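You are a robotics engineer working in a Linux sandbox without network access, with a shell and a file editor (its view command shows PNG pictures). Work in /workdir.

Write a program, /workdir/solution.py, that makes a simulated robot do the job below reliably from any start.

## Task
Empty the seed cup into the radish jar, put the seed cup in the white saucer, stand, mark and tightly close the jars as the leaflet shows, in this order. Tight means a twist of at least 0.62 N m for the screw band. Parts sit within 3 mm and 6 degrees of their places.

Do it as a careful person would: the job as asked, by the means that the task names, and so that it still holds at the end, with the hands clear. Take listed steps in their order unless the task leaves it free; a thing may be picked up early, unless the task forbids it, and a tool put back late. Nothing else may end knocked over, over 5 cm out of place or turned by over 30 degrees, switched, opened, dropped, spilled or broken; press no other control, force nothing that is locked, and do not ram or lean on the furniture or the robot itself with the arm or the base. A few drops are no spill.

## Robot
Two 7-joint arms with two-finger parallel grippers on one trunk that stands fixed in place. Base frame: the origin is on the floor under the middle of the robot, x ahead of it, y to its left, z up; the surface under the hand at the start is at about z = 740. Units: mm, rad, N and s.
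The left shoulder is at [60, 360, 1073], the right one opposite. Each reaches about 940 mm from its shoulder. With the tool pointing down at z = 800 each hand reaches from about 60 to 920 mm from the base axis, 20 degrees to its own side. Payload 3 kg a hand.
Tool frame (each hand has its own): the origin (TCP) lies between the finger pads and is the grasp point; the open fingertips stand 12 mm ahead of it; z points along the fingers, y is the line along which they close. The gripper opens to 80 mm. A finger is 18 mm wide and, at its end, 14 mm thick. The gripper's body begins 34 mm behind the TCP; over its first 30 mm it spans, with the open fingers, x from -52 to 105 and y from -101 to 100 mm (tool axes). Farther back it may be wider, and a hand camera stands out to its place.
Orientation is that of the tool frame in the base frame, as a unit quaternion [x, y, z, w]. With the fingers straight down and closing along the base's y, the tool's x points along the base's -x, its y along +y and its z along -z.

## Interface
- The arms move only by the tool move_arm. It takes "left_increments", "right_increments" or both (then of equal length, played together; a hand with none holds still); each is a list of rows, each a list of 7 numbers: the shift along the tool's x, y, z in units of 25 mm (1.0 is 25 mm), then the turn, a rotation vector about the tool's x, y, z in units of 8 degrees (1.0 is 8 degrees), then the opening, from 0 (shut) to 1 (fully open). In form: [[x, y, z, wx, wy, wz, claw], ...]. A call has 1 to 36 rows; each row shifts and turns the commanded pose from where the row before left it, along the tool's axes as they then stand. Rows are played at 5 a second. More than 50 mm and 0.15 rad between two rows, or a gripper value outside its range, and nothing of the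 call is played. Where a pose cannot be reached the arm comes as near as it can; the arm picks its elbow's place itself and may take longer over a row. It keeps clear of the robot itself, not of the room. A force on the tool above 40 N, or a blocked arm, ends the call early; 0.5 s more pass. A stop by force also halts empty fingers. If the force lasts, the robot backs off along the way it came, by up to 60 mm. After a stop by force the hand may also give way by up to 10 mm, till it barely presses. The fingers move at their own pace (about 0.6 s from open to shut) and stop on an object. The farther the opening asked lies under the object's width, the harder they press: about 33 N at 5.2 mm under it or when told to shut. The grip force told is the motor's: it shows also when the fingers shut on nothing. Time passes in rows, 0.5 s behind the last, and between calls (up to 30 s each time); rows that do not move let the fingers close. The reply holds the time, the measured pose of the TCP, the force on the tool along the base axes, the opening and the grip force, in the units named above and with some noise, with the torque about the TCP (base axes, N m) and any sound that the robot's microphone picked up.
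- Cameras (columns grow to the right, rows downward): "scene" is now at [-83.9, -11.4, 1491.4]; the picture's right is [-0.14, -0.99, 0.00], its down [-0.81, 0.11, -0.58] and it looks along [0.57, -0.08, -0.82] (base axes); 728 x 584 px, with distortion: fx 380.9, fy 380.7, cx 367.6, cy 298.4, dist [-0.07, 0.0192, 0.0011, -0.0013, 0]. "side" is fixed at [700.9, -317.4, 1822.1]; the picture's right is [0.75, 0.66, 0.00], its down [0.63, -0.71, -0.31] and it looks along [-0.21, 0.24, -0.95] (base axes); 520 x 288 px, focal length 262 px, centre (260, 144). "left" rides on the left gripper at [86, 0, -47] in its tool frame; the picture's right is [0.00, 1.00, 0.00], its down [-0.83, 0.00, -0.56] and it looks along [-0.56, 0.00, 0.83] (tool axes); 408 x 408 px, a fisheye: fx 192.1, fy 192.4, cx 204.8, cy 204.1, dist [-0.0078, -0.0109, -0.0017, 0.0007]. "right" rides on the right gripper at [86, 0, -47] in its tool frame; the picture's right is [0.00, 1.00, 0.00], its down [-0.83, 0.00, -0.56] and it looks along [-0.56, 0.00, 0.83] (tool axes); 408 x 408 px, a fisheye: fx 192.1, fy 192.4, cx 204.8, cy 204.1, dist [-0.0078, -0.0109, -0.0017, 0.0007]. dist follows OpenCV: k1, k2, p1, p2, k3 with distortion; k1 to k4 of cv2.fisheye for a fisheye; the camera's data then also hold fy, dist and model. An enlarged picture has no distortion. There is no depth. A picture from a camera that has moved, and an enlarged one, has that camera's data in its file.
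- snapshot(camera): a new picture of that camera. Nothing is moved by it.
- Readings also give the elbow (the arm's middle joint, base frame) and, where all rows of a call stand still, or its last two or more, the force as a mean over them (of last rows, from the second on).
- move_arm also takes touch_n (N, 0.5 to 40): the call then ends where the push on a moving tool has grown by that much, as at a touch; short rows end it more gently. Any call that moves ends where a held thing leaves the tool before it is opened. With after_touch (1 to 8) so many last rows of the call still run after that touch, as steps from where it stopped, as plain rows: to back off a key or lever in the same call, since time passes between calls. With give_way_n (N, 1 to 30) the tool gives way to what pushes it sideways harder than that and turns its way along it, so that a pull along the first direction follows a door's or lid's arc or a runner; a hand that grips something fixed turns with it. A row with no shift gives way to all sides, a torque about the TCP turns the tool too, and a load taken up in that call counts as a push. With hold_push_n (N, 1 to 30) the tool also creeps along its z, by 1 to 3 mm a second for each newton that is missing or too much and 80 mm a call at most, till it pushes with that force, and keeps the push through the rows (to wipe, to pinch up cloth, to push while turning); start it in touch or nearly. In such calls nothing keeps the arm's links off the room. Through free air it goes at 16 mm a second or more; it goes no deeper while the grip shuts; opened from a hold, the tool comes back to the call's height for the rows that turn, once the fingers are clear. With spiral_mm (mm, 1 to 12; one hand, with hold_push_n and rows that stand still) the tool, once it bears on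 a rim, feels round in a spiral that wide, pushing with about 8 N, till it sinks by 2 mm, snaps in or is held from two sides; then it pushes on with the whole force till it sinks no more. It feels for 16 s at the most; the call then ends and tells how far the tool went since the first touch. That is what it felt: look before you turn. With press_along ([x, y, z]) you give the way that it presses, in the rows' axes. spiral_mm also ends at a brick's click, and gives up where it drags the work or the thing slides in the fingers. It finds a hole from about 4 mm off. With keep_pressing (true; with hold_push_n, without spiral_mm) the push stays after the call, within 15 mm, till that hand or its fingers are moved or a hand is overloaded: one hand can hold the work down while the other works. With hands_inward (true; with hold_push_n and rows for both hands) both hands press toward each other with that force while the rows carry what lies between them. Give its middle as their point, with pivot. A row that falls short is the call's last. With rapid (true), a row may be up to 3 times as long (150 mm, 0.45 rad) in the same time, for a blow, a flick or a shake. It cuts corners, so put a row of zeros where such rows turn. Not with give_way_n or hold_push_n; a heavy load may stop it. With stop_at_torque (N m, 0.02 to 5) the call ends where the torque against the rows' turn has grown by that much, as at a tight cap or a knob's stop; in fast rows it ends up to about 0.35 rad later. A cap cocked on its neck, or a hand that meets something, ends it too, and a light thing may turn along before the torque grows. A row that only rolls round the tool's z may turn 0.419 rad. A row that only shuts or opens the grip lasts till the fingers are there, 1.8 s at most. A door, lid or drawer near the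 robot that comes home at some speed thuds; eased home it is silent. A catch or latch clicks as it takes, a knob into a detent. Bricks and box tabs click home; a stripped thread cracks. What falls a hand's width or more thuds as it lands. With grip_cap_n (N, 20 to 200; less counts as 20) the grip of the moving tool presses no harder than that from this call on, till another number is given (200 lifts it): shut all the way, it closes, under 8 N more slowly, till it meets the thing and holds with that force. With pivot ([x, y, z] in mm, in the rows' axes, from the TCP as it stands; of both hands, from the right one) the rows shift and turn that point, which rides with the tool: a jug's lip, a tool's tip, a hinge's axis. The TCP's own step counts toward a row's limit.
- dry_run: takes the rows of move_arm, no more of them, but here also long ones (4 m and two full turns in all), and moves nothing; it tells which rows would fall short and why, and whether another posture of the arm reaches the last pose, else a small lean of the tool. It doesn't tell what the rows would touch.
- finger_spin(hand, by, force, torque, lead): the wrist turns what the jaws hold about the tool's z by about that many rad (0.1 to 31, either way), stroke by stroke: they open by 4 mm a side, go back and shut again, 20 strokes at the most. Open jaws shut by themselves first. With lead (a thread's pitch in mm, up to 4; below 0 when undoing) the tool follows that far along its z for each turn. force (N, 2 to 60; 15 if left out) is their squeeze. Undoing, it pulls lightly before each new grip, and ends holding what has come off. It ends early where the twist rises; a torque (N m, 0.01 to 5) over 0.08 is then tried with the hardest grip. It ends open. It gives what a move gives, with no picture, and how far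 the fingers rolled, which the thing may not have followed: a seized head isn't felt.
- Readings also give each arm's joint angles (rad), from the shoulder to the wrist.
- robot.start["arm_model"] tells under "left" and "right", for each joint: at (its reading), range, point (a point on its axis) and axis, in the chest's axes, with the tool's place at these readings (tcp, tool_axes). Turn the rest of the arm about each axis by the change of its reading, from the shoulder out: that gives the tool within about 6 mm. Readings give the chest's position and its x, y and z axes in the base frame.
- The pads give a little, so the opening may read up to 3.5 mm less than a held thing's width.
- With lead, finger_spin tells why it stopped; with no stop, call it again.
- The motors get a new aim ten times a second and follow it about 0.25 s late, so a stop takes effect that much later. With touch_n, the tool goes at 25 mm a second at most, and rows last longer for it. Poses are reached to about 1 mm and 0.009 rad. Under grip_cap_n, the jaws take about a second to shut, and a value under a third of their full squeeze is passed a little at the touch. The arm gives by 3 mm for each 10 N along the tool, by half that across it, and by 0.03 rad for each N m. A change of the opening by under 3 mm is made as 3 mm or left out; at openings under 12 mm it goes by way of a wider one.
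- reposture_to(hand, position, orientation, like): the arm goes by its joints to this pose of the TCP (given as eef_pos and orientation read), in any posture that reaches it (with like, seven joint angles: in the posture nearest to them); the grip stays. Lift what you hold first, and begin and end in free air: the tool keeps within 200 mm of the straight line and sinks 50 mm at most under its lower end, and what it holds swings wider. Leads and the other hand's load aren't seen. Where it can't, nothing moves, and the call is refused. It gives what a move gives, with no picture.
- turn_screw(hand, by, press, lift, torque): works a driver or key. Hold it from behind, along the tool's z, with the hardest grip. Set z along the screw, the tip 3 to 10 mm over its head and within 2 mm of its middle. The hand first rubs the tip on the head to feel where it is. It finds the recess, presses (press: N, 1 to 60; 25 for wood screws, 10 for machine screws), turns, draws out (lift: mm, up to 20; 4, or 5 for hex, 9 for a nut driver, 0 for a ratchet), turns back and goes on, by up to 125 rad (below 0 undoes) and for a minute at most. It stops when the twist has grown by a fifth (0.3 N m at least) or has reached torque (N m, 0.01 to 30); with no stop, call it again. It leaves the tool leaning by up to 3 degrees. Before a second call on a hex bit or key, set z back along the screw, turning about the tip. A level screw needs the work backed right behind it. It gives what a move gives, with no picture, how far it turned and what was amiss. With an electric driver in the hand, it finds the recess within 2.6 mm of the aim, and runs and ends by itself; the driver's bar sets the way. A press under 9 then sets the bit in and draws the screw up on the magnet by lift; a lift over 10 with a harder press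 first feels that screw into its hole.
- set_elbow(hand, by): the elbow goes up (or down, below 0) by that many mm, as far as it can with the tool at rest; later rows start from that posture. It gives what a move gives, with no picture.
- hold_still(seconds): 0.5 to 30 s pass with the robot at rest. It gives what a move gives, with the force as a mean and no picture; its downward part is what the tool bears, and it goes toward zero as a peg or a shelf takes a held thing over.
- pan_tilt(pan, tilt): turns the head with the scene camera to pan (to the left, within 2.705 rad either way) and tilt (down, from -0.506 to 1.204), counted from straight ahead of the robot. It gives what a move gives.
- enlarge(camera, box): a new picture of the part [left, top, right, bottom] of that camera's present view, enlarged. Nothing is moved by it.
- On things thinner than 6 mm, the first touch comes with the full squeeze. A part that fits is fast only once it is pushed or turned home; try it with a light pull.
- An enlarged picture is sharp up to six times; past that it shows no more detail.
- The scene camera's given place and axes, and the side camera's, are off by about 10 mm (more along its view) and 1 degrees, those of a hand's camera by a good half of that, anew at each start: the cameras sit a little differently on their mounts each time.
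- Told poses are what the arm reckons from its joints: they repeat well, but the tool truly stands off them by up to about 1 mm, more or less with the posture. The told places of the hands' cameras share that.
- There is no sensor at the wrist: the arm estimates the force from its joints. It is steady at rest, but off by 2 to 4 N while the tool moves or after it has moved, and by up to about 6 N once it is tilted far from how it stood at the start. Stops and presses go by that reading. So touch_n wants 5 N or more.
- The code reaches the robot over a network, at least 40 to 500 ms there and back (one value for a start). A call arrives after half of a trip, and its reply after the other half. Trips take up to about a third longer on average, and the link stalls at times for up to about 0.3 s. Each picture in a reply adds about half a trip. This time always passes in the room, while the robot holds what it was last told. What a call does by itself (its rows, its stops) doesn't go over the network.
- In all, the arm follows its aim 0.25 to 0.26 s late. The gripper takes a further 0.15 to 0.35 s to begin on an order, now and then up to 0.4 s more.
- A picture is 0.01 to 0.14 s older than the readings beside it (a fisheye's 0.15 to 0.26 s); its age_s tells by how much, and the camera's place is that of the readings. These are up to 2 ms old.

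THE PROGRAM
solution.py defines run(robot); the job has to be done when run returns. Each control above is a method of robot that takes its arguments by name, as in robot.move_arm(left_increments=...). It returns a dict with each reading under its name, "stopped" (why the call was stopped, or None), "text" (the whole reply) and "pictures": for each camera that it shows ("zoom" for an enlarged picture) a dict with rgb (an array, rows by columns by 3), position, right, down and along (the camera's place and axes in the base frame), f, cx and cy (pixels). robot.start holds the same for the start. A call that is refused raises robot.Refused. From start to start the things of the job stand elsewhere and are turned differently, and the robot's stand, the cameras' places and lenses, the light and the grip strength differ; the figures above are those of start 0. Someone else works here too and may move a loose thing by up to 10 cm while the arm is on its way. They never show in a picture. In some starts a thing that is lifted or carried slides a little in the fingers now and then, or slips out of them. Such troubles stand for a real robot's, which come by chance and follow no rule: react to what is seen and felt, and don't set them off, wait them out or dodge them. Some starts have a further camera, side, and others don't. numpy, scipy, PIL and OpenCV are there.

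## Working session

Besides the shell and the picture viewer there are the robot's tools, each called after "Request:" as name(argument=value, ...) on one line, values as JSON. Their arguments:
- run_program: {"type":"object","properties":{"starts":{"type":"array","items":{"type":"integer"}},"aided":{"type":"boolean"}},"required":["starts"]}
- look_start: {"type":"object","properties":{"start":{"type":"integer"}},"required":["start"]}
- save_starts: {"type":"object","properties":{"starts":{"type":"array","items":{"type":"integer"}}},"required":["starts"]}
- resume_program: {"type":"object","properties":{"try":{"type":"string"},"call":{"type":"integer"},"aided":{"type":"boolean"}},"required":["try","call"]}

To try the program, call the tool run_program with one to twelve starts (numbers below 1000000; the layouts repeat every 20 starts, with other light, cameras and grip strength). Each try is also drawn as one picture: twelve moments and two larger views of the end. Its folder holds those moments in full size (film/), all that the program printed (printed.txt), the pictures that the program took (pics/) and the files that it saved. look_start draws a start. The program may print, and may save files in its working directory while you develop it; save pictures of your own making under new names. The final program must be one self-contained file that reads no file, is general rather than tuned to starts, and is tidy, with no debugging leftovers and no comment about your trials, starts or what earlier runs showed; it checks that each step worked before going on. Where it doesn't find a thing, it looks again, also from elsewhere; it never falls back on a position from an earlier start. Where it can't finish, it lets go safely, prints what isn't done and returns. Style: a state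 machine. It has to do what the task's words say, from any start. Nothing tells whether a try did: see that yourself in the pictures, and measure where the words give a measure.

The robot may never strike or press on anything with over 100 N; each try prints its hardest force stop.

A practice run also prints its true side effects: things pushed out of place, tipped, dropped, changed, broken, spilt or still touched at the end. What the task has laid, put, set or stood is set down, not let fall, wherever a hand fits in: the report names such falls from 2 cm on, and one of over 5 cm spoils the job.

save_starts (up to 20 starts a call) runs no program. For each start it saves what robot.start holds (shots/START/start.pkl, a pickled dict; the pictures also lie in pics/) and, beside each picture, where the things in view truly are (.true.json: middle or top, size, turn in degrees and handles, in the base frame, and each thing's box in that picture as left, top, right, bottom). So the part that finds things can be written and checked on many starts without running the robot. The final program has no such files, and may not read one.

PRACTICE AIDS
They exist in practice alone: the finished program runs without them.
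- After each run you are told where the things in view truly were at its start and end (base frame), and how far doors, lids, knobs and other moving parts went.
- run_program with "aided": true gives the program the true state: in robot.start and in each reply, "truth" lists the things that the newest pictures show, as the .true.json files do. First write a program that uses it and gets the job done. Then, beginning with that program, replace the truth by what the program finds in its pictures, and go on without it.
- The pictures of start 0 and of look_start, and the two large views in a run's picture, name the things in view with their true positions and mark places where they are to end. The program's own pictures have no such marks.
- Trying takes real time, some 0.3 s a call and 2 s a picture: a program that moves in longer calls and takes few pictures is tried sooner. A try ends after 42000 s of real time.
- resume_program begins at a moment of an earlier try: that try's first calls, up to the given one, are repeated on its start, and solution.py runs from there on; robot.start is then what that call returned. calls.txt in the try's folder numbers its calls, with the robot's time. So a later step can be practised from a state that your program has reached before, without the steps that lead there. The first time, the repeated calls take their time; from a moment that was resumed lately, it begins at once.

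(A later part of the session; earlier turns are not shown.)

Request:
run_program(starts=[330,331,332,333,334,335,336,337,338,339,340,341], aided=false)

```text
start 330: the program ran to its end; ended at 1585 s after 1021 calls; force stops 0; side effects: none; picture: runs/071_start330/film.png
truly, at the start (base frame, mm): seed cup middle [655.0, 190.0, 763.0], turned 57.0 degrees; radish jar middle [779.0, 292.0, 798.0], turned -89.0 degrees; cup saucer top [672.0, 319.0, 750.0], turned 105.0 degrees; wooden jar stand middle [709.0, -9.0, 757.0], turned -64.0 degrees; radish marker middle [795.0, -395.0, 770.0], turned -90.0 degrees; sprouting screen middle [595.0, -227.0, 752.0], turned -90.0 degrees; mung jar middle [778.0, 380.0, 798.0], turned -89.0 degrees; mung marker middle [795.0, -235.0, 770.0], turned -90.0 degrees; sprouting screen middle [595.0, -315.0, 752.0], turned -90.0 degrees; lentil jar middle [781.0, 204.0, 798.0], turned -89.0 degrees; lentil marker middle [795.0, -315.0, 770.0], turned -90.0 degrees; sprouting screen middle [606.0, -393.0, 752.0], turned 8.0 degrees; screw band middle [690.0, -227.0, 756.0], turned 90.0 degrees; screw band middle [722.0, -312.0, 756.0], turned -65.0 degrees; screw band middle [690.0, -403.0, 756.0], turned 90.0 degrees; white saucer middle [672.0, 319.0, 753.0], turned 105.0 degrees
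truly, at the end (base frame, mm): seed cup middle [671.0, 319.0, 767.0], turned 54.0 degrees; radish jar middle [701.0, 86.0, 804.0], turned -89.0 degrees; cup saucer top [672.0, 319.0, 750.0], turned 105.0 degrees; wooden jar stand middle [686.0, -1.0, 757.0], turned -90.0 degrees; radish marker middle [795.0, -395.0, 770.0], turned -90.0 degrees; sprouting screen middle [595.0, -227.0, 752.0], turned -90.0 degrees; mung jar middle [698.0, -1.0, 804.0], turned -128.0 degrees; mung marker middle [795.0, -235.0, 770.0], turned -90.0 degrees; sprouting screen middle [702.0, 87.0, 857.0], turned -91.0 degrees; lentil jar middle [699.0, -88.0, 804.0], turned -119.0 degrees; lentil marker middle [795.0, -315.0, 770.0], turned -90.0 degrees; sprouting screen middle [619.0, -339.0, 752.0], turned 21.0 degrees; screw band middle [690.0, -227.0, 756.0], turned 90.0 degrees; screw band middle [722.0, -312.0, 756.0], turned -65.0 degrees; screw band middle [690.0, -403.0, 756.0], turned 90.0 degrees; white saucer middle [672.0, 319.0, 753.0], turned 105.0 degrees
Trying to put a screen on the radish jar: the right hand was stopped in row 7 (right hand): the held thing left the tool; the commanded pose is now the measured one
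Trying to put a screen on the radish jar: the right hand was stopped in row 7 (right hand): the force on the tool changed by as much as was asked; the commanded pose now lies on the row's line, as far along as the tool got
Trying to put a screen on the radish jar: no screen is seen where it was
Trying to put a screen on the radish jar: the screen stops 14 mm over its seat
Trying to put a screen on the radish jar: the screen stops 13 mm over its seat
Trying to put a screen on the radish jar: the screen stops 13 mm over its seat
Trying to put a screen on the radish jar: the screen stops 13 mm over its seat
Trying to put a screen on the radish jar: the screen stops 13 mm over its seat
Not done: put a screen on the radish jar; put a screen on the mung jar; put a screen on the lentil jar; put a band on the radish jar; put a band on the mung jar; put a band on the lentil jar; mark the radish jar; mark the mung jar; mark the lentil jar; tighten the radish jar; tighten the mung jar; tighten the lentil jar; put the stand back; put the radish jar back; put the mung jar back; put the lentil jar back; check the radish marker; check the mung marker; check the lentil marker; check the seed cup; take the hands away

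start 331: the program ran to its end; ended at 1457 s after 905 calls; force stops 0; side effects: none; picture: runs/071_start331/film.png
truly, at the start (base frame, mm): seed cup middle [549.0, 269.0, 763.0], turned 14.0 degrees; radish jar middle [666.0, 298.0, 798.0], turned -88.0 degrees; cup saucer top [530.0, 388.0, 751.0], turned 94.0 degrees; wooden jar stand middle [643.0, -5.0, 757.0], turned -106.0 degrees; radish marker middle [690.0, -385.0, 770.0], turned -90.0 degrees; sprouting screen middle [490.0, -217.0, 752.0], turned -90.0 degrees; mung jar middle [634.0, 392.0, 798.0], turned 149.0 degrees; mung marker middle [690.0, -225.0, 770.0], turned -90.0 degrees; sprouting screen middle [490.0, -305.0, 752.0], turned -90.0 degrees; lentil jar middle [628.0, 220.0, 798.0], turned 171.0 degrees; lentil marker middle [690.0, -305.0, 770.0], turned -90.0 degrees; sprouting screen middle [490.0, -393.0, 752.0], turned -90.0 degrees; screw band middle [626.0, -221.0, 756.0], turned 96.0 degrees; screw band middle [585.0, -305.0, 756.0], turned 90.0 degrees; screw band middle [585.0, -393.0, 756.0], turned 90.0 degrees; band board middle [590.0, -305.0, 754.0], turned -90.0 degrees
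truly, at the end (base frame, mm): seed cup middle [529.0, 388.0, 767.0], turned 59.0 degrees; radish jar middle [673.0, 90.0, 804.0], turned 66.0 degrees; cup saucer top [530.0, 387.0, 750.0], turned 94.0 degrees; wooden jar stand middle [654.0, 6.0, 757.0], turned -94.0 degrees; radish marker middle [618.0, 95.0, 776.0], turned 85.0 degrees; sprouting screen middle [667.0, 5.0, 857.0], turned 56.0 degrees; mung jar middle [667.0, 4.0, 804.0], turned -64.0 degrees; mung marker middle [611.0, 10.0, 776.0], turned -95.0 degrees; sprouting screen middle [673.0, 90.0, 857.0], turned 168.0 degrees; lentil jar middle [661.0, -82.0, 804.0], turned -76.0 degrees; lentil marker middle [606.0, -76.0, 776.0], turned -95.0 degrees; sprouting screen middle [661.0, -81.0, 857.0], turned 4.0 degrees; screw band middle [667.0, 4.0, 856.0], turned 161.0 degrees; screw band middle [673.0, 90.0, 856.0], turned -25.0 degrees; screw band middle [661.0, -82.0, 856.0], turned -167.0 degrees; white saucer middle [530.0, 387.0, 754.0], turned 94.0 degrees
The radish jar's band took 1.11 N m.
The mung jar's band took 0.91 N m.
The lentil jar's band took 0.91 N m.
Done.

start 332: the program ran to its end; ended at 1209 s after 737 calls; force stops 0; side effects: none; picture: runs/071_start332/film.png
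truly, at the start (base frame, mm): seed cup middle [523.0, 266.0, 763.0], turned -142.0 degrees; radish jar middle [697.0, 255.0, 798.0], turned -13.0 degrees; cup saucer top [518.0, 399.0, 750.0], turned 171.0 degrees; wooden jar stand middle [614.0, 45.0, 757.0], turned -85.0 degrees; radish marker middle [698.0, -329.0, 770.0], turned -87.0 degrees; sprouting screen middle [467.0, -187.0, 752.0], turned 55.0 degrees; mung jar middle [635.0, 454.0, 799.0], turned 175.0 degrees; mung marker middle [689.0, -170.0, 770.0], turned -87.0 degrees; sprouting screen middle [494.0, -260.0, 752.0], turned -87.0 degrees; lentil jar middle [465.0, 109.0, 792.0], turned 61.0 degrees; lentil marker middle [694.0, -249.0, 770.0], turned -87.0 degrees; sprouting screen middle [497.0, -328.0, 752.0], turned 112.0 degrees; screw band middle [589.0, -153.0, 756.0], turned -131.0 degrees; screw band middle [635.0, -245.0, 756.0], turned -10.0 degrees; screw band middle [593.0, -343.0, 756.0], turned 93.0 degrees; jar board middle [612.0, 350.0, 745.0], turned -87.0 degrees
truly, at the end (base frame, mm): seed cup middle [519.0, 399.0, 767.0], turned 144.0 degrees; radish jar middle [622.0, 143.0, 804.0], turned -51.0 degrees; cup saucer top [518.0, 399.0, 750.0], turned 171.0 degrees; wooden jar stand middle [615.0, 55.0, 757.0], turned -85.0 degrees; radish marker middle [565.0, 137.0, 776.0], turned 95.0 degrees; sprouting screen middle [637.0, -27.0, 857.0], turned 90.0 degrees; mung jar middle [629.0, 56.0, 804.0], turned -112.0 degrees; mung marker middle [574.0, 51.0, 776.0], turned -85.0 degrees; sprouting screen middle [622.0, 143.0, 857.0], turned -48.0 degrees; lentil jar middle [636.0, -27.0, 804.0], turned 83.0 degrees; lentil marker middle [581.0, -34.0, 776.0], turned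 -85.0 degrees; sprouting screen middle [629.0, 56.0, 857.0], turned -146.0 degrees; screw band middle [629.0, 56.0, 856.0], turned 2.0 degrees; screw band middle [636.0, -27.0, 856.0], turned -176.0 degrees; screw band middle [622.0, 143.0, 856.0], turned 79.0 degrees; white saucer middle [518.0, 399.0, 753.0], turned 171.0 degrees
The radish jar's band took 0.81 N m.
The mung jar's band took 0.91 N m.
The lentil jar's band took 0.92 N m.
Done.

start 333: the program ran to its end; ended at 1122 s after 674 calls; force stops 0; side effects: none; picture: runs/071_start333/film.png
truly, at the start (base frame, mm): seed cup middle [674.0, 258.0, 763.0], turned -2.0 degrees; radish jar middle [718.0, 181.0, 792.0], turned -42.0 degrees; cup saucer top [681.0, 377.0, 750.0], turned -104.0 degrees; wooden jar stand middle [776.0, 0.0, 757.0], turned 153.0 degrees; radish marker middle [853.0, -363.0, 770.0], turned -87.0 degrees; sprouting screen middle [615.0, -184.0, 752.0], turned -7.0 degrees; mung jar middle [801.0, 367.0, 798.0], turned -38.0 degrees; mung marker middle [846.0, -203.0, 770.0], turned -87.0 degrees; sprouting screen middle [623.0, -276.0, 752.0], turned -28.0 degrees; lentil jar middle [815.0, 257.0, 798.0], turned -90.0 degrees; lentil marker middle [850.0, -283.0, 770.0], turned -87.0 degrees; sprouting screen middle [632.0, -389.0, 752.0], turned -120.0 degrees; screw band middle [789.0, -191.0, 756.0], turned -128.0 degrees; screw band middle [798.0, -298.0, 756.0], turned -176.0 degrees; screw band middle [749.0, -376.0, 756.0], turned 93.0 degrees
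truly, at the end (base frame, mm): seed cup middle [681.0, 377.0, 767.0], turned 43.0 degrees; radish jar middle [670.0, 85.0, 804.0], turned 163.0 degrees; cup saucer top [681.0, 377.0, 750.0], turned -104.0 degrees; wooden jar stand middle [655.0, 0.0, 757.0], turned -90.0 degrees; radish marker middle [613.0, 86.0, 776.0], turned -90.0 degrees; sprouting screen middle [669.0, -85.0, 857.0], turned 73.0 degrees; mung jar middle [669.0, 1.0, 804.0], turned -19.0 degrees; mung marker middle [846.0, -203.0, 770.0], turned -87.0 degrees; sprouting screen middle [669.0, 1.0, 857.0], turned 82.0 degrees; lentil jar middle [669.0, -85.0, 804.0], turned -55.0 degrees; lentil marker middle [849.0, -283.0, 770.0], turned -87.0 degrees; sprouting screen middle [670.0, 86.0, 857.0], turned 156.0 degrees; screw band middle [669.0, 1.0, 856.0], turned -157.0 degrees; screw band middle [669.0, -85.0, 856.0], turned -179.0 degrees; screw band middle [670.0, 85.0, 856.0], turned -91.0 degrees; white saucer middle [681.0, 377.0, 753.0], turned -104.0 degrees
Trying to mark the mung jar: the right hand has no free way to the mung marker
Trying to mark the mung jar: the right hand has no free way to the mung marker
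Trying to mark the mung jar: the right hand has no free way to the mung marker
Trying to mark the mung jar: the right hand has no free way to the mung marker
Trying to mark the mung jar: the right hand has no free way to the mung marker
Trying to mark the mung jar: the right hand has no free way to the mung marker
Trying to mark the mung jar: the right hand has no free way to the mung marker
Trying to mark the mung jar: the right hand has no free way to the mung marker
Not done: mark the mung jar; mark the lentil jar; tighten the radish jar; tighten the mung jar; tighten the lentil jar; put the stand back; put the radish jar back; put the mung jar back; put the lentil jar back; check the radish marker; check the mung marker; check the lentil marker; check the seed cup; take the hands away

start 334: the program ran to its end; ended at 1380 s after 811 calls; force stops 0; side effects: none; picture: runs/071_start334/film.png
truly, at the start (base frame, mm): seed cup middle [607.0, 176.0, 757.0], turned 173.0 degrees; radish jar middle [736.0, 349.0, 798.0], turned 83.0 degrees; cup saucer top [617.0, 401.0, 750.0], turned 99.0 degrees; wooden jar stand middle [613.0, 60.0, 757.0], turned -8.0 degrees; radish marker middle [741.0, -345.0, 770.0], turned -93.0 degrees; sprouting screen middle [537.0, -181.0, 752.0], turned 115.0 degrees; mung jar middle [715.0, 433.0, 798.0], turned -90.0 degrees; mung marker middle [748.0, -185.0, 770.0], turned -93.0 degrees; sprouting screen middle [545.0, -256.0, 752.0], turned -93.0 degrees; lentil jar middle [540.0, 263.0, 798.0], turned 60.0 degrees; lentil marker middle [745.0, -265.0, 770.0], turned -93.0 degrees; sprouting screen middle [541.0, -344.0, 752.0], turned -93.0 degrees; screw band middle [637.0, -181.0, 756.0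], turned 177.0 degrees; screw band middle [638.0, -273.0, 756.0], turned 62.0 degrees; screw band middle [679.0, -362.0, 756.0], turned -162.0 degrees
truly, at the end (base frame, mm): seed cup middle [616.0, 403.0, 767.0], turned -98.0 degrees; radish jar middle [530.0, 86.0, 804.0], turned 133.0 degrees; cup saucer top [617.0, 401.0, 750.0], turned 99.0 degrees; wooden jar stand middle [613.0, 60.0, 757.0], turned -8.0 degrees; radish marker middle [521.0, 30.0, 776.0], turned -8.0 degrees; sprouting screen middle [700.0, 62.0, 857.0], turned -59.0 degrees; mung jar middle [614.0, 75.0, 804.0], turned 70.0 degrees; mung marker middle [607.0, 18.0, 776.0], turned -8.0 degrees; sprouting screen middle [530.0, 86.0, 857.0], turned -15.0 degrees; lentil jar middle [700.0, 63.0, 804.0], turned -114.0 degrees; lentil marker middle [692.0, 6.0, 776.0], turned -8.0 degrees; sprouting screen middle [614.0, 75.0, 857.0], turned 171.0 degrees; screw band middle [530.0, 86.0, 856.0], turned -3.0 degrees; screw band middle [614.0, 75.0, 856.0], turned -123.0 degrees; screw band middle [700.0, 63.0, 856.0], turned -40.0 degrees; white saucer middle [617.0, 401.0, 753.0], turned 99.0 degrees
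Trying to put a band on the radish jar: no band is seen where it was
The radish jar's band took 0.96 N m.
The mung jar's band took 0.89 N m.
The lentil jar's band took 0.86 N m.
Done.

start 335: the program ran to its end; ended at 1353 s after 779 calls; force stops 0; side effects: none; picture: runs/071_start335/film.png
truly, at the start (base frame, mm): seed cup middle [462.0, 130.0, 757.0], turned -146.0 degrees; radish jar middle [676.0, 299.0, 798.0], turned 0.0 degrees; cup saucer top [518.0, 339.0, 750.0], turned -172.0 degrees; wooden jar stand middle [552.0, -12.0, 757.0], turned -2.0 degrees; radish marker middle [687.0, -412.0, 770.0], turned -93.0 degrees; sprouting screen middle [487.0, -254.0, 752.0], turned -65.0 degrees; mung jar middle [697.0, 394.0, 798.0], turned -113.0 degrees; mung marker middle [694.0, -252.0, 770.0], turned -93.0 degrees; sprouting screen middle [491.0, -323.0, 752.0], turned -93.0 degrees; lentil jar middle [629.0, 215.0, 798.0], turned -16.0 degrees; lentil marker middle [690.0, -332.0, 770.0], turned -93.0 degrees; sprouting screen middle [471.0, -427.0, 752.0], turned -2.0 degrees; screw band middle [590.0, -239.0, 756.0], turned 87.0 degrees; screw band middle [602.0, -344.0, 756.0], turned -178.0 degrees; screw band middle [581.0, -415.0, 756.0], turned 87.0 degrees
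truly, at the end (base frame, mm): seed cup middle [519.0, 339.0, 767.0], turned 3.0 degrees; radish jar middle [467.0, 6.0, 804.0], turned 81.0 degrees; cup saucer top [519.0, 339.0, 750.0], turned -172.0 degrees; wooden jar stand middle [553.0, -12.0, 757.0], turned -2.0 degrees; radish marker middle [466.0, -51.0, 776.0], turned 179.0 degrees; sprouting screen middle [467.0, 6.0, 857.0], turned 13.0 degrees; mung jar middle [553.0, 3.0, 804.0], turned -12.0 degrees; mung marker middle [551.0, -54.0, 776.0], turned -2.0 degrees; sprouting screen middle [554.0, 3.0, 857.0], turned -5.0 degrees; lentil jar middle [640.0, -1.0, 804.0], turned 169.0 degrees; lentil marker middle [637.0, -57.0, 776.0], turned 179.0 degrees; sprouting screen middle [641.0, 0.0, 857.0], turned 176.0 degrees; screw band middle [467.0, 6.0, 856.0], turned -169.0 degrees; screw band middle [553.0, 3.0, 856.0], turned -93.0 degrees; screw band middle [640.0, -1.0, 856.0], turned -32.0 degrees; white saucer middle [519.0, 339.0, 753.0], turned -172.0 degrees
The radish jar's band took 0.82 N m.
The mung jar's band took 1.02 N m.
The lentil jar's band took 0.93 N m.
Done.

start 336: the program ran to its end; ended at 1907 s after 1253 calls; force stops 0; side effects: none; picture: runs/071_start336/film.png
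truly, at the start (base frame, mm): seed cup middle [533.0, 291.0, 763.0], turned -22.0 degrees; radish jar middle [717.0, 345.0, 798.0], turned -90.0 degrees; cup saucer top [617.0, 423.0, 750.0], turned 8.0 degrees; wooden jar stand middle [705.0, 45.0, 757.0], turned 86.0 degrees; radish marker middle [738.0, -359.0, 770.0], turned -92.0 degrees; sprouting screen middle [544.0, -184.0, 752.0], turned -92.0 degrees; mung jar middle [745.0, 448.0, 799.0], turned 161.0 degrees; mung marker middle [743.0, -199.0, 770.0], turned -92.0 degrees; sprouting screen middle [539.0, -249.0, 752.0], turned 96.0 degrees; lentil jar middle [756.0, 261.0, 798.0], turned 73.0 degrees; lentil marker middle [741.0, -279.0, 770.0], turned -92.0 degrees; sprouting screen middle [547.0, -370.0, 752.0], turned -74.0 degrees; screw band middle [639.0, -187.0, 756.0], turned 88.0 degrees; screw band middle [636.0, -275.0, 756.0], turned 88.0 degrees; screw band middle [659.0, -367.0, 756.0], turned 155.0 degrees; band board middle [641.0, -275.0, 754.0], turned -92.0 degrees
truly, at the end (base frame, mm): seed cup middle [616.0, 423.0, 767.0], turned -157.0 degrees; radish jar middle [720.0, -50.0, 804.0], turned 11.0 degrees; cup saucer top [617.0, 423.0, 750.0], turned 8.0 degrees; wooden jar stand middle [703.0, 34.0, 757.0], turned 111.0 degrees; radish marker middle [773.0, -32.0, 776.0], turned 111.0 degrees; sprouting screen middle [689.0, 30.0, 857.0], turned 36.0 degrees; mung jar middle [689.0, 30.0, 804.0], turned -121.0 degrees; mung marker middle [743.0, 49.0, 776.0], turned 111.0 degrees; sprouting screen middle [659.0, 109.0, 857.0], turned -174.0 degrees; lentil jar middle [658.0, 110.0, 804.0], turned 75.0 degrees; lentil marker middle [712.0, 129.0, 776.0], turned 111.0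 degrees; sprouting screen middle [719.0, -51.0, 857.0], turned 72.0 degrees; screw band middle [689.0, 30.0, 856.0], turned -146.0 degrees; screw band middle [720.0, -50.0, 856.0], turned 58.0 degrees; screw band middle [658.0, 110.0, 856.0], turned -108.0 degrees; white saucer middle [617.0, 423.0, 753.0], turned 8.0 degrees
Trying to put the seed cup in the saucer: the cup is not in the middle of the saucer
Trying to stand the mung jar: no jar is seen where it was
Trying to put a band on the radish jar: the band stops 11 mm over its seat
Trying to put a band on the radish jar: the band stops 13 mm over its seat
The radish jar's band took 0.97 N m.
The mung jar's band took 0.84 N m.
The lentil jar's band took 0.93 N m.
Done.

start 337: the program ran to its end; ended at 1293 s after 821 calls; force stops 0; side effects: none; picture: runs/071_start337/film.png
truly, at the start (base frame, mm): seed cup middle [505.0, 43.0, 757.0], turned -5.0 degrees; radish jar middle [558.0, 152.0, 792.0], turned 162.0 degrees; cup saucer top [621.0, 414.0, 750.0], turned -177.0 degrees; wooden jar stand middle [712.0, 36.0, 757.0], turned -94.0 degrees; radish marker middle [760.0, -376.0, 770.0], turned -85.0 degrees; sprouting screen middle [537.0, -216.0, 752.0], turned 35.0 degrees; mung jar middle [715.0, 433.0, 798.0], turned -90.0 degrees; mung marker middle [745.0, -217.0, 770.0], turned -85.0 degrees; sprouting screen middle [526.0, -311.0, 752.0], turned 50.0 degrees; lentil jar middle [732.0, 296.0, 798.0], turned 128.0 degrees; lentil marker middle [752.0, -297.0, 770.0], turned -85.0 degrees; sprouting screen middle [562.0, -403.0, 752.0], turned -85.0 degrees; screw band middle [640.0, -219.0, 756.0], turned 95.0 degrees; screw band middle [648.0, -307.0, 756.0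], turned 95.0 degrees; screw band middle [656.0, -394.0, 756.0], turned 95.0 degrees
truly, at the end (base frame, mm): seed cup middle [621.0, 413.0, 767.0], turned -66.0 degrees; radish jar middle [684.0, 103.0, 804.0], turned -57.0 degrees; cup saucer top [621.0, 414.0, 750.0], turned -177.0 degrees; wooden jar stand middle [682.0, 16.0, 757.0], turned -81.0 degrees; radish marker middle [628.0, 95.0, 776.0], turned -81.0 degrees; sprouting screen middle [710.0, -67.0, 857.0], turned 159.0 degrees; mung jar middle [697.0, 19.0, 804.0], turned 38.0 degrees; mung marker middle [641.0, 10.0, 776.0], turned -81.0 degrees; sprouting screen middle [697.0, 18.0, 857.0], turned -108.0 degrees; lentil jar middle [710.0, -68.0, 804.0], turned -109.0 degrees; lentil marker middle [653.0, -75.0, 776.0], turned -81.0 degrees; sprouting screen middle [684.0, 103.0, 857.0], turned 116.0 degrees; screw band middle [684.0, 103.0, 856.0], turned -123.0 degrees; screw band middle [697.0, 19.0, 856.0], turned -67.0 degrees; screw band middle [710.0, -68.0, 856.0], turned -153.0 degrees; white saucer middle [621.0, 414.0, 753.0], turned -177.0 degrees
Trying to put a screen on the mung jar: no screen is seen where it was
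The radish jar's band took 0.92 N m.
The mung jar's band took 1.01 N m.
The lentil jar's band took 0.86 N m.
Done.

start 338: the program ran to its end; ended at 340 s after 121 calls; force stops 0; side effects: none; picture: runs/071_start338/film.png
truly, at the start (base frame, mm): seed cup middle [621.0, 259.0, 763.0], turned -12.0 degrees; radish jar middle [603.0, 129.0, 792.0], turned 96.0 degrees; cup saucer top [687.0, 367.0, 750.0], turned 48.0 degrees; wooden jar stand middle [728.0, 39.0, 757.0], turned -91.0 degrees; radish marker middle [845.0, -345.0, 770.0], turned -90.0 degrees; sprouting screen middle [645.0, -177.0, 752.0], turned -90.0 degrees; mung jar middle [834.0, 378.0, 798.0], turned -55.0 degrees; mung marker middle [845.0, -185.0, 770.0], turned -90.0 degrees; sprouting screen middle [645.0, -265.0, 752.0], turned -90.0 degrees; lentil jar middle [815.0, 257.0, 798.0], turned -90.0 degrees; lentil marker middle [845.0, -265.0, 770.0], turned -90.0 degrees; sprouting screen middle [634.0, -349.0, 752.0], turned -180.0 degrees; screw band middle [764.0, -168.0, 756.0], turned 21.0 degrees; screw band middle [736.0, -246.0, 756.0], turned 89.0 degrees; screw band middle [766.0, -347.0, 756.0], turned -71.0 degrees; band board middle [745.0, -265.0, 754.0], turned -90.0 degrees
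truly, at the end (base frame, mm): seed cup middle [686.0, 368.0, 767.0], turned 124.0 degrees; radish jar middle [603.0, 129.0, 792.0], turned 96.0 degrees; cup saucer top [687.0, 367.0, 750.0], turned 49.0 degrees; wooden jar stand middle [728.0, 39.0, 757.0], turned -91.0 degrees; radish marker middle [845.0, -345.0, 770.0], turned -90.0 degrees; sprouting screen middle [645.0, -177.0, 752.0], turned -90.0 degrees; mung jar middle [834.0, 378.0, 798.0], turned -55.0 degrees; mung marker middle [845.0, -185.0, 770.0], turned -90.0 degrees; sprouting screen middle [645.0, -265.0, 752.0], turned -90.0 degrees; lentil jar middle [815.0, 257.0, 798.0], turned -90.0 degrees; lentil marker middle [845.0, -265.0, 770.0], turned -90.0 degrees; sprouting screen middle [634.0, -349.0, 752.0], turned -180.0 degrees; screw band middle [764.0, -168.0, 756.0], turned 21.0 degrees; screw band middle [736.0, -246.0, 756.0], turned 89.0 degrees; screw band middle [766.0, -347.0, 756.0], turned -71.0 degrees; white saucer middle [687.0, 367.0, 753.0], turned 49.0 degrees
Trying to set up the right camera: the right hand has no free way to a view
Trying to set up the right camera: the right hand has no free way to a view
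Trying to set up the right camera: the right hand has no free way to a view
Trying to set up the right camera: the right hand has no free way to a view
Trying to set up the right camera: the right hand has no free way to a view
Trying to set up the right camera: the right hand has no free way to a view
Trying to set up the right camera: the right hand has no free way to a view
Trying to set up the right camera: the right hand has no free way to a view
Not done: set up the right camera; bring the stand within reach; stand the radish jar; stand the mung jar; stand the lentil jar; put a screen on the radish jar; put a screen on the mung jar; put a screen on the lentil jar; put a band on the radish jar; put a band on the mung jar; put a band on the lentil jar; mark the radish jar; mark the mung jar; mark the lentil jar; tighten the radish jar; tighten the mung jar; tighten the lentil jar; put the stand back; put the radish jar back; put the mung jar back; put the lentil jar back; check the radish marker; check the mung marker; check the lentil marker; check the seed cup; take the hands away

start 339: the program ran to its end; ended at 1610 s after 887 calls; force stops 0; side effects: none; picture: runs/071_start339/film.png
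truly, at the start (base frame, mm): seed cup middle [531.0, 210.0, 763.0], turned -120.0 degrees; radish jar middle [639.0, 234.0, 798.0], turned 3.0 degrees; cup saucer top [525.0, 300.0, 750.0], turned -90.0 degrees; wooden jar stand middle [598.0, -81.0, 757.0], turned 157.0 degrees; radish marker middle [682.0, -446.0, 770.0], turned -92.0 degrees; sprouting screen middle [482.0, -254.0, 752.0], turned -159.0 degrees; mung jar middle [694.0, 326.0, 798.0], turned -86.0 degrees; mung marker middle [689.0, -286.0, 770.0], turned -92.0 degrees; sprouting screen middle [485.0, -358.0, 752.0], turned -92.0 degrees; lentil jar middle [506.0, 76.0, 792.0], turned 75.0 degrees; lentil marker middle [685.0, -366.0, 770.0], turned -92.0 degrees; sprouting screen middle [482.0, -446.0, 752.0], turned -92.0 degrees; screw band middle [615.0, -299.0, 756.0], turned 60.0 degrees; screw band middle [570.0, -379.0, 756.0], turned -93.0 degrees; screw band middle [577.0, -450.0, 756.0], turned 88.0 degrees; band board middle [585.0, -362.0, 754.0], turned -92.0 degrees
truly, at the end (base frame, mm): seed cup middle [525.0, 299.0, 767.0], turned -31.0 degrees; radish jar middle [670.0, -130.0, 804.0], turned 41.0 degrees; cup saucer top [525.0, 300.0, 750.0], turned -90.0 degrees; wooden jar stand middle [598.0, -82.0, 757.0], turned 156.0 degrees; radish marker middle [694.0, -79.0, 776.0], turned -24.0 degrees; sprouting screen middle [514.0, -61.0, 857.0], turned -79.0 degrees; mung jar middle [592.0, -94.0, 804.0], turned -96.0 degrees; mung marker middle [615.0, -43.0, 776.0], turned 156.0 degrees; sprouting screen middle [593.0, -95.0, 857.0], turned -75.0 degrees; lentil jar middle [514.0, -60.0, 804.0], turned 143.0 degrees; lentil marker middle [537.0, -8.0, 776.0], turned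 156.0 degrees; sprouting screen middle [670.0, -131.0, 857.0], turned 21.0 degrees; screw band middle [592.0, -94.0, 856.0], turned -169.0 degrees; screw band middle [670.0, -130.0, 856.0], turned -56.0 degrees; screw band middle [514.0, -60.0, 856.0], turned 169.0 degrees; white saucer middle [525.0, 300.0, 753.0], turned -90.0 degrees
The radish jar's band took 0.97 N m.
The mung jar's band took 0.94 N m.
The lentil jar's band took 0.96 N m.
Done.

start 340: the program ran to its end; ended at 1191 s after 786 calls; force stops 0; side effects: none; picture: runs/071_start340/film.png
truly, at the start (base frame, mm): seed cup middle [577.0, 204.0, 763.0], turned -165.0 degrees; radish jar middle [665.0, 206.0, 798.0], turned -93.0 degrees; cup saucer top [623.0, 370.0, 750.0], turned 101.0 degrees; wooden jar stand middle [697.0, -4.0, 757.0], turned -82.0 degrees; radish marker middle [745.0, -395.0, 770.0], turned -90.0 degrees; sprouting screen middle [545.0, -227.0, 752.0], turned -90.0 degrees; mung jar middle [775.0, 305.0, 798.0], turned -93.0 degrees; mung marker middle [745.0, -235.0, 770.0], turned -90.0 degrees; sprouting screen middle [532.0, -308.0, 752.0], turned -18.0 degrees; lentil jar middle [560.0, 80.0, 792.0], turned 84.0 degrees; lentil marker middle [745.0, -315.0, 770.0], turned -90.0 degrees; sprouting screen middle [514.0, -426.0, 752.0], turned -171.0 degrees; screw band middle [640.0, -227.0, 756.0], turned 90.0 degrees; screw band middle [694.0, -339.0, 756.0], turned 178.0 degrees; screw band middle [617.0, -395.0, 756.0], turned 173.0 degrees; jar board middle [661.0, 295.0, 745.0], turned -88.0 degrees
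truly, at the end (base frame, mm): seed cup middle [623.0, 371.0, 767.0], turned -75.0 degrees; radish jar middle [679.0, 94.0, 804.0], turned 49.0 degrees; cup saucer top [623.0, 370.0, 750.0], turned 101.0 degrees; wooden jar stand middle [678.0, 7.0, 757.0], turned -82.0 degrees; radish marker middle [624.0, 87.0, 776.0], turned -83.0 degrees; sprouting screen middle [704.0, -77.0, 857.0], turned 21.0 degrees; mung jar middle [693.0, 9.0, 804.0], turned 34.0 degrees; mung marker middle [636.0, 2.0, 776.0], turned -82.0 degrees; sprouting screen middle [679.0, 94.0, 857.0], turned -130.0 degrees; lentil jar middle [704.0, -78.0, 804.0], turned -165.0 degrees; lentil marker middle [647.0, -83.0, 776.0], turned -82.0 degrees; sprouting screen middle [694.0, 9.0, 857.0], turned -43.0 degrees; screw band middle [679.0, 94.0, 856.0], turned -97.0 degrees; screw band middle [704.0, -78.0, 856.0], turned -145.0 degrees; screw band middle [693.0, 9.0, 856.0], turned -49.0 degrees; white saucer middle [623.0, 370.0, 753.0], turned 101.0 degrees
The radish jar's band took 1.17 N m.
The mung jar's band took 0.89 N m.
The lentil jar's band took 1.00 N m.
Done.

start 341: the program ran to its end; ended at 1373 s after 788 calls; force stops 0; side effects: none; picture: runs/071_start341/film.png
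truly, at the start (base frame, mm): seed cup middle [541.0, 193.0, 763.0], turned 171.0 degrees; radish jar middle [675.0, 238.0, 798.0], turned 23.0 degrees; cup saucer top [559.0, 321.0, 750.0], turned 70.0 degrees; wooden jar stand middle [615.0, -37.0, 757.0], turned 14.0 degrees; radish marker middle [695.0, -395.0, 770.0], turned -90.0 degrees; sprouting screen middle [492.0, -208.0, 752.0], turned -81.0 degrees; mung jar middle [709.0, 391.0, 798.0], turned -18.0 degrees; mung marker middle [695.0, -235.0, 770.0], turned -90.0 degrees; sprouting screen middle [495.0, -315.0, 752.0], turned -90.0 degrees; lentil jar middle [516.0, 104.0, 792.0], turned 84.0 degrees; lentil marker middle [695.0, -315.0, 770.0], turned -90.0 degrees; sprouting screen middle [518.0, -404.0, 752.0], turned -19.0 degrees; screw band middle [590.0, -227.0, 756.0], turned 90.0 degrees; screw band middle [606.0, -315.0, 756.0], turned -50.0 degrees; screw band middle [607.0, -405.0, 756.0], turned 90.0 degrees; jar board middle [595.0, 295.0, 745.0], turned -90.0 degrees
truly, at the end (base frame, mm): seed cup middle [559.0, 321.0, 767.0], turned -84.0 degrees; radish jar middle [517.0, -24.0, 804.0], turned 109.0 degrees; cup saucer top [559.0, 321.0, 750.0], turned 70.0 degrees; wooden jar stand middle [604.0, -37.0, 757.0], turned 2.0 degrees; radish marker middle [519.0, -82.0, 776.0], turned 2.0 degrees; sprouting screen middle [690.0, -20.0, 857.0], turned 35.0 degrees; mung jar middle [604.0, -22.0, 804.0], turned 85.0 degrees; mung marker middle [605.0, -79.0, 776.0], turned 1.0 degrees; sprouting screen middle [517.0, -24.0, 857.0], turned -5.0 degrees; lentil jar middle [690.0, -20.0, 804.0], turned -176.0 degrees; lentil marker middle [691.0, -76.0, 776.0], turned 1.0 degrees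; sprouting screen middle [604.0, -22.0, 857.0], turned 65.0 degrees; screw band middle [517.0, -24.0, 856.0], turned 11.0 degrees; screw band middle [604.0, -22.0, 856.0], turned 123.0 degrees; screw band middle [690.0, -20.0, 856.0], turned -101.0 degrees; white saucer middle [559.0, 321.0, 753.0], turned 70.0 degrees
Trying to put a screen on the radish jar: no screen is seen where it was
The radish jar's band took 0.96 N m.
The mung jar's band took 0.84 N m.
The lentil jar's band took 0.87 N m.
Done.
```

```bash
cd /workdir && sed -n 1,345p src/80_job.py
```

```text
# ---------------------------------------------------------------- the job

CUP_LEAN, MARKER_LEAN = -50.0, 34.0
# For taking a marker that lies flat: the hand's lean, the TCP's height, and its distance from the marker's foot.
PINCH_LEAN, PINCH_HEIGHT, PINCH_HANG = -50.0, 16.6, 45.0
PROPPED = 40.0  # how much higher a fallen thing may lie where it rests on another
BAND_SWING = 87.0  # how far a hand can lean over between taking a low thing and putting it down
# The cup's tilt, the height of its lip over the jar's rim, and how far the lip stays short of the jar's axis.
POUR = ((0, 46, 12), (22, 34, 11), (45, 22, 10), (62, 14, 10), (80, 8, 9), (105, 7, 7), (130, 6, 5))
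SAUCER_FLOOR = 4.0
JAR_TOP = WELL_FLOOR + HEIGHT["jar"]
SCREEN_FOOT, BAND_LOOSE, BAND_HOME = JAR_TOP - 6, JAR_TOP - 5, JAR_TOP - 11
STROKE = 250.0  # how far the wrist turns a band in one go
# One hand holds a jar's band at the station while the other holds its body. Their fingers
# close crosswise, so that the jar cannot work its way out of either.
STATION, HOLD, READY = pose((620, 0), 1085, 40), pose((619, 4), 997, -75, 90), pose((670, 400), 1100, -75)
TIGHT, SURELY_TIGHT, AMPLY_TIGHT, TWIST_NOISE = 0.62, 0.75, 0.95, 0.15  # N m
# Shifts and turns after which the stand still counts as being in its place.
STAND_LEEWAY = np.array([step for step in lattice(*2 * [np.arange(-42.0, 43, 10.5)], np.arange(-25.0, 26, 12.5))
                         if np.linalg.norm(step[:2]) <= 42])
TRIES = 8

# A state is due again when its thing has left its place. Later states need not wait for one that can be left out.
State = namedtuple("State", "name action thing can_be_left", defaults=[None, False])


def marker_yaw(holder):
    """The yaw at which the right hand faces a marker, or the stand's slots."""
    return wrap(holder.turn - 60) + 60


class Job(Worker):
    """A state machine. Each state does one step and checks it, and the first one that is due comes next.

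    Trouble leads to a state that frees the hands and looks round.
    """

    def __init__(self, robot):
        super().__init__(robot)
        scene = self.scene
        self.band_offset = np.zeros(2)  # by how much the bands' seats lie beside their measured places
        self.stand_start = None  # the stand as it was before it was first moved

        def each(name, action, things):
            return [State(name.format(seed), partial(action, seed), things.get(seed)) for seed in SEEDS]

        self.states = [State("find the things", self.look_round),
                       State("set up the left camera", partial(self.calibrate, self.left)),
                       State("empty the seed cup into the radish jar", self.empty_cup),
                       State("put the seed cup in the saucer", self.set_cup, scene.cup),
                       State("set up the right camera", partial(self.calibrate, self.right)),
                       State("bring the stand within reach", self.ready_stand),
                       *each("stand the {} jar", self.stand_jar, scene.jars),
                       *each("put a screen on the {} jar", self.fit_screen, scene.screens),
                       *each("put a band on the {} jar", self.fit_band, scene.bands),
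                       *each("mark the {} jar", self.mark_jar, scene.markers),
                       *each("tighten the {} jar", self.tighten, {}),
                       State("put the stand back", self.return_stand, can_be_left=True),
                       *each("put the {} jar back", self.stand_jar, {}),
                       *each("check the {} marker", self.check_marker, {}),
                       State("check the seed cup", self.set_cup),
                       State("take the hands away", self.park_both)]
        self.recovery = State("recover", self.recover)
        self.passed = set()

    def due(self):
        """The states that have not been passed, or whose thing has left its place since."""
        return [state for state in self.states if state not in self.passed or (state.thing and not state.thing.placed)]

    def run(self):
        state, failures = self.states[0], Counter()
        while state and failures[state] < TRIES:
            try:
                state.action()
                self.passed.add(state)
                state = first(due for due in self.due() if failures[due] < TRIES or not due.can_be_left)
            except (Trouble, self.robot.Refused) as trouble:
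                print(f"Trying to {state.name}: {trouble}")
                failures[state] += 1
                state = self.recovery
        if self.due():
            self.give_up()
            print("Not done: " + "; ".join(state.name for state in self.due()))
        else:
            print("Done.")

    def hand_for(self, thing):
        """The hand that has a thing, or else the one on whose side it belongs."""
        for hand in self.hands:
            if hand.held is thing:
                return hand
        if thing.kind == "closed jar":
            return self.left if thing.xy[1] > -150 * self.hand_at(self.scene.stand).side else self.right
        return self.left if thing.kind in ("jar", "cup") else self.right

    def hand_near(self, thing):
        return self.right if thing.xy[1] < -30 else self.left

    def sits(self, hand, thing):
        """Whether a thing has been put in its place and is seen to stand there."""
        return thing.placed and self.locate(hand, thing)

    def leave(self, hand, xy, foot):
        """Lets go of the load at its last place, and checks that it sits there."""
        thing = hand.held
        thing.placed = True
        self.let_go(hand, xy, foot)
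        if not self.sits(hand, thing):
            raise Trouble(f"the {thing} does not sit right")

    # ------------------------------------------------------------ making room

    def shift(self, thing, helps):
        """Moves a jar or the cup to a free place at which the test holds; tells whether there is one."""
        hand, before = self.hand_for(thing), (thing.xy, thing.foot)
        if hand.held is not thing and not first(self.grasps(hand, thing, *self.postures(hand))):
            return False
        for xy in self.scene.free_places(thing, hand.side):
            foot = self.scene.ground(xy, thing)
            thing.xy, thing.foot = xy, foot
            good = helps()
            thing.xy, thing.foot = before
            if good:
                self.fetch(hand, thing, *self.postures(hand))
                self.carry(hand, xy, foot, hand.yaws)
                self.let_go(hand, xy, foot)
                return True
        return False

    def pick(self, hand, thing, cost=0.0):
        """Takes a round thing from straight above. One that stands too awkwardly is first moved to a free place."""
        try:
            self.fetch(hand, thing, hand.yaws, cost=cost)
        except NoWay:
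            self.fetch(hand, thing, *self.postures(hand))
            self.put_aside(hand)
            self.fetch(hand, thing, hand.yaws, cost=cost)

    def clear_round(self, thing):
        """Moves the nearest jar away from a thing."""
        def distance(jar):
            return np.linalg.norm(jar.xy - thing.xy)

        for jar in sorted(self.scene.jars.values(), key=distance):
            bare = self.scene.pile(jar.xy) == [jar]
            if jar is not thing and bare and distance(jar) < 170 and self.shift(jar, lambda: distance(jar) > 190):
                return
        raise Trouble(f"there is no way to make room at the {thing}")

    # ------------------------------------------------------------ the seed cup

    def pours(self, hand, **options):
        """Ways that tip the cup over the radish jar, with its lip close over the mouth.

        While the cup is still nearly upright the hand may swing round it, to stay within reach.
        """
        jar, goals = self.scene.jars["radish"], []
        last, swings = (grid.ravel() for grid in np.meshgrid(hand.yaws, [0, 45, -45, 90, -90]))
        for tip, over, before in POUR:
            yaws = last + swings * max(1 - tip / 45, 0)
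            lip = RADIUS["cup"] * heading(-tip) + (HEIGHT["cup"] - GRIP["cup"][0]) * heading(90 - tip)
            goals.append(pose(jar.xy + (before + lip[0]) * heading(yaws), jar.top + over - lip[1], yaws, CUP_LEAN + tip))
        return self.options(hand, *goals, without=[jar, self.scene.cup], opening=GRIP["cup"][1], height=CARRY + 15,
                            cost=abs(swings) / 90, **options)

    def cup_pick(self, to_pour=True):
        """A way to grip the cup from the side, from which it can then be poured."""
        hand = self.left
        for pick in islice(self.grasps(hand, self.scene.cup, hand.yaws, CUP_LEAN), 3):
            if not to_pour or first(self.pours(hand, after=pick)):
                return pick
        return None

    def take_cup(self):
        hand, cup, jar = self.left, self.scene.cup, self.scene.jars["radish"]
        for _ in range(4):
            if self.cup_pick():
                self.locate(hand, jar)
                self.locate(hand, cup)
                self.look_round()
                for thing in (*self.scene.jars.values(), cup):
                    if not thing.measured:
                        self.locate(hand, thing)
            pick = self.cup_pick()
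            if pick:
                return self.take(hand, cup, pick[0])
            if self.cup_pick(to_pour=False):
                self.shift(jar, self.cup_pick) or self.clear_round(jar)
            else:
                self.shift(cup, partial(self.cup_pick, to_pour=False)) or self.clear_round(cup)
        raise Trouble("there is no room to take the cup for pouring")

    def seed_left(self, hand):
        """The share of the upright cup's floor that shows dark specks."""
        middle, foot = hand.at[:2], hand.at[2] - hand.hang
        chart = Closeup(hand.look_at(middle, foot + HEIGHT["cup"], 30), middle, 20, 0.25)
        red = cv2.GaussianBlur(chart.layer(foot + 2)[..., 0], (0, 0), 1.0)
        specks = cv2.morphologyEx(red, cv2.MORPH_BLACKHAT, np.ones((13, 13), np.uint8))
        return np.mean(specks[chart.near(middle, 12)] > 0.3)

    def check_cup(self, hand):
        """Makes sure that the cup's rim is where the grip should hold it."""
        rim = hand.at[2] - hand.hang + HEIGHT["cup"]
        score, xy, _, height = self.sight(hand, "cup", hand.at[:2], rim)
        if score < CLEAR_SCORE or np.linalg.norm(xy - hand.at[:2]) > 4.5 or abs(height - rim) > HEIGHT_DOUBT["cup"]:
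            raise Trouble("the cup has slid in the fingers")

    def empty_cup(self):
        hand, jar = self.left, self.scene.jars["radish"]
        if hand.held is not self.scene.cup:
            self.take_cup()
        way = self.plan(hand, "pour", self.pours)
        hand.go(*way[1:4], step=20, turn=5)
        hand.rest(2)
        score, xy, _, _ = self.sight(hand, "jar", jar.xy, jar.top)
        if score < CLEAR_SCORE / 2 or np.linalg.norm(xy - jar.xy) > 5:
            raise Trouble("the radish jar is not under the cup")
        for _ in range(3):
            self.check_cup(hand)
            hand.go(*way[4:6], turn=5)
            hand.go(*way[6:], turn=1.5)
            hand.rest(8)
            hand.go(*way[-2:2:-1], turn=7)
            hand.rest(2)
            if self.seed_left(hand) < 0.03:
                return
        raise Trouble("seed is left in the cup")

    def cup_in_saucer(self):
        hand, saucer, cup = self.left, self.scene.saucer, self.scene.cup
        if not self.sits(hand, cup):
            return False
        score, middle, _, _ = self.sight(hand, "saucer", cup.xy, saucer.top, within=15.0)
        return score > CLEAR_SCORE and np.linalg.norm(cup.xy - middle) < 2.3

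    def set_cup(self):
        hand, saucer, cup = self.left, self.scene.saucer, self.scene.cup
        if self.cup_in_saucer():
            return

        def reachable(lean):
            return first(self.seats(hand, saucer.xy, saucer.foot + SAUCER_FLOOR, hand.yaws, lean, hang=GRIP["cup"][0],
                                    without=[cup], opening=GRIP["cup"][1] + SPARE))

        def from_above():
            return first(self.grasps(hand, cup, hand.yaws))

        if not hand.held and not from_above():
            self.fetch(hand, cup, hand.yaws, CUP_LEAN)
        if hand.held and not reachable(hand.origin[4]):
            self.shift(cup, from_above)
        while not hand.held and not reachable(0.0):
            self.clear_round(saucer)
        self.fetch(hand, cup, hand.yaws)
        self.locate(hand, saucer)
        self.carry(hand, saucer.xy, saucer.foot + SAUCER_FLOOR, hand.yaws, onto=saucer)
        cup.placed = saucer.placed = True
        self.let_go(hand, saucer.xy, saucer.foot + SAUCER_FLOOR)
        if not self.cup_in_saucer():
            raise Trouble("the cup is not in the middle of the saucer")

    # ------------------------------------------------------------ the stand and the jars

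    def locate_stand(self):
        """Measures the stand's place, and makes sure on which side of the wells its slots are."""
        stand = self.scene.stand
        hand = self.hand_near(stand)
        self.hover(hand, stand.xy, STAND_TOP + 150)
        view, within = hand.look_at(stand.xy, STAND_TOP, 160), 15 + 2 * self.scene.doubt(stand)
        fits = [Closeup(view, middle, 180, 0.8).fit(STAND_TOP, STAND_VIEW, turn, within)
                for middle, turn in ((stand.xy, stand.turn), (stand.spot(28, 0), stand.turn + 180))]
        score, xy, turn, _ = max(fits, key=lambda fit: fit[0])
        if score < 0.5:
            raise Trouble("the stand is not seen where it was")
        stand.turn = wrap(turn)
        self.scene.correct(stand, xy)
        for seed, marker in self.scene.markers.items():
            if marker.placed:
                marker.xy, marker.turn = stand.slot(seed), stand.turn

    @staticmethod
    def reach(hand, stand):
        """How far the arm has to stretch for the wells, with its fingers straight down."""
        return hand.arm.stretch(pose(stand.wells(), JAR_TOP, 0)).max()

    def strain(self, hand, stand):
        """How hard it is for a hand to put the closed jars into the stand. The right one has them after tightening."""
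        return max(self.reach(hand, stand), 675) + 22 * (hand is self.left)

    def hand_at(self, stand):
        return min(self.hands, key=lambda hand: self.strain(hand, stand))

    def workable(self, stand):
        """Whether both hands can do their work with the stand in this place and the jars in it."""
        scene, hand = self.scene, self.right
        wells = stand.wells()
        if max(self.reach(self.left, stand), self.reach(hand, stand)) > 692 or abs(stand.turn) > 95:
            return False
        blocks = scene.blocks(scene.stand, *scene.parts) + stand.blocks()
        spins = pose(wells[:, None], JAR_TOP - 8, np.arange(0, 360, 30))
        if hand_room(spins, hand_shape(70), blocks).min() < 12:
            return False
        blocks += [(*well, 0, 0, 0, RADIUS["jar"], BAND_HOME + HEIGHT["band"]) for well in wells]
        hang, _, opening, _ = GRIP["marker"]
        picks = np.array([pose(marker.xy, marker.foot + hang, marker.turn, MARKER_LEAN)
                          for marker in scene.markers.values()])
        if hand_room(picks, hand_shape(opening + 16), blocks).min() < 8:
            return False
        puts = [pose(stand.slot(seed), WELL_FLOOR + hang, marker_yaw(stand) + error, MARKER_LEAN)
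                for seed in SEEDS for error in (-3, 3)]
        ways = routes(hand.home, puts, height=carry_height(hang))
        return any(len(list(rank_ways(hand.arm, posture, ways, 0.0, hand_shape(opening), blocks, 5.0, 0.22))) == len(ways)
                   for posture in (ELBOW_UP, ELBOW_OUT))

    def astray(self):
        """Whether the stand is farther from its first place than it may end."""
        stand, start = self.scene.stand, self.stand_start or self.scene.stand
        return np.linalg.norm(stand.xy - start.xy) > 47 or abs(wrap(stand.turn - start.turn)) > 28

    def stand_places(self, anywhere):
        """Free places for the stand at which it may end, and then maybe others; the nearest first."""
        scene, start = self.scene, self.stand_start or self.scene.stand
        groups = [[*start.xy, start.turn] + STAND_LEEWAY]
        if anywhere:
            groups.append(lattice(np.arange(520, 760, 15.0), np.arange(-90, 106, 15.0), np.arange(-90, 91, 15.0)))
        for spots in groups:
            cost = np.linalg.norm(spots[:, :2] - start.xy, axis=1) + abs(wrap(spots[:, 2] - start.turn))
            for x, y, turn in spots[np.argsort(cost + anywhere * abs(wrap(spots[:, 2])) / 2)]:
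                edge = laid(box(*STAND_HALF), (x, y), turn)[0][::8]
                if scene.free(np.vstack([edge, edge / 2 + (x / 2, y / 2)]), *scene.on_stand()).min() > 12:
                    yield Thing("stand", (x, y), wrap(turn))

    def work_places(self):
        return filter(self.workable, self.stand_places(anywhere=True))

    def end_places(self):
        """Places at which the stand may end, the ones whose wells are within easy reach first."""
        places = sorted(self.stand_places(anywhere=False), key=lambda place: self.strain(self.hand_at(place), place))
        if not places:
            raise NoWay("the stand's first place is not free")
        return places

    def stand_moves(self, places):
```

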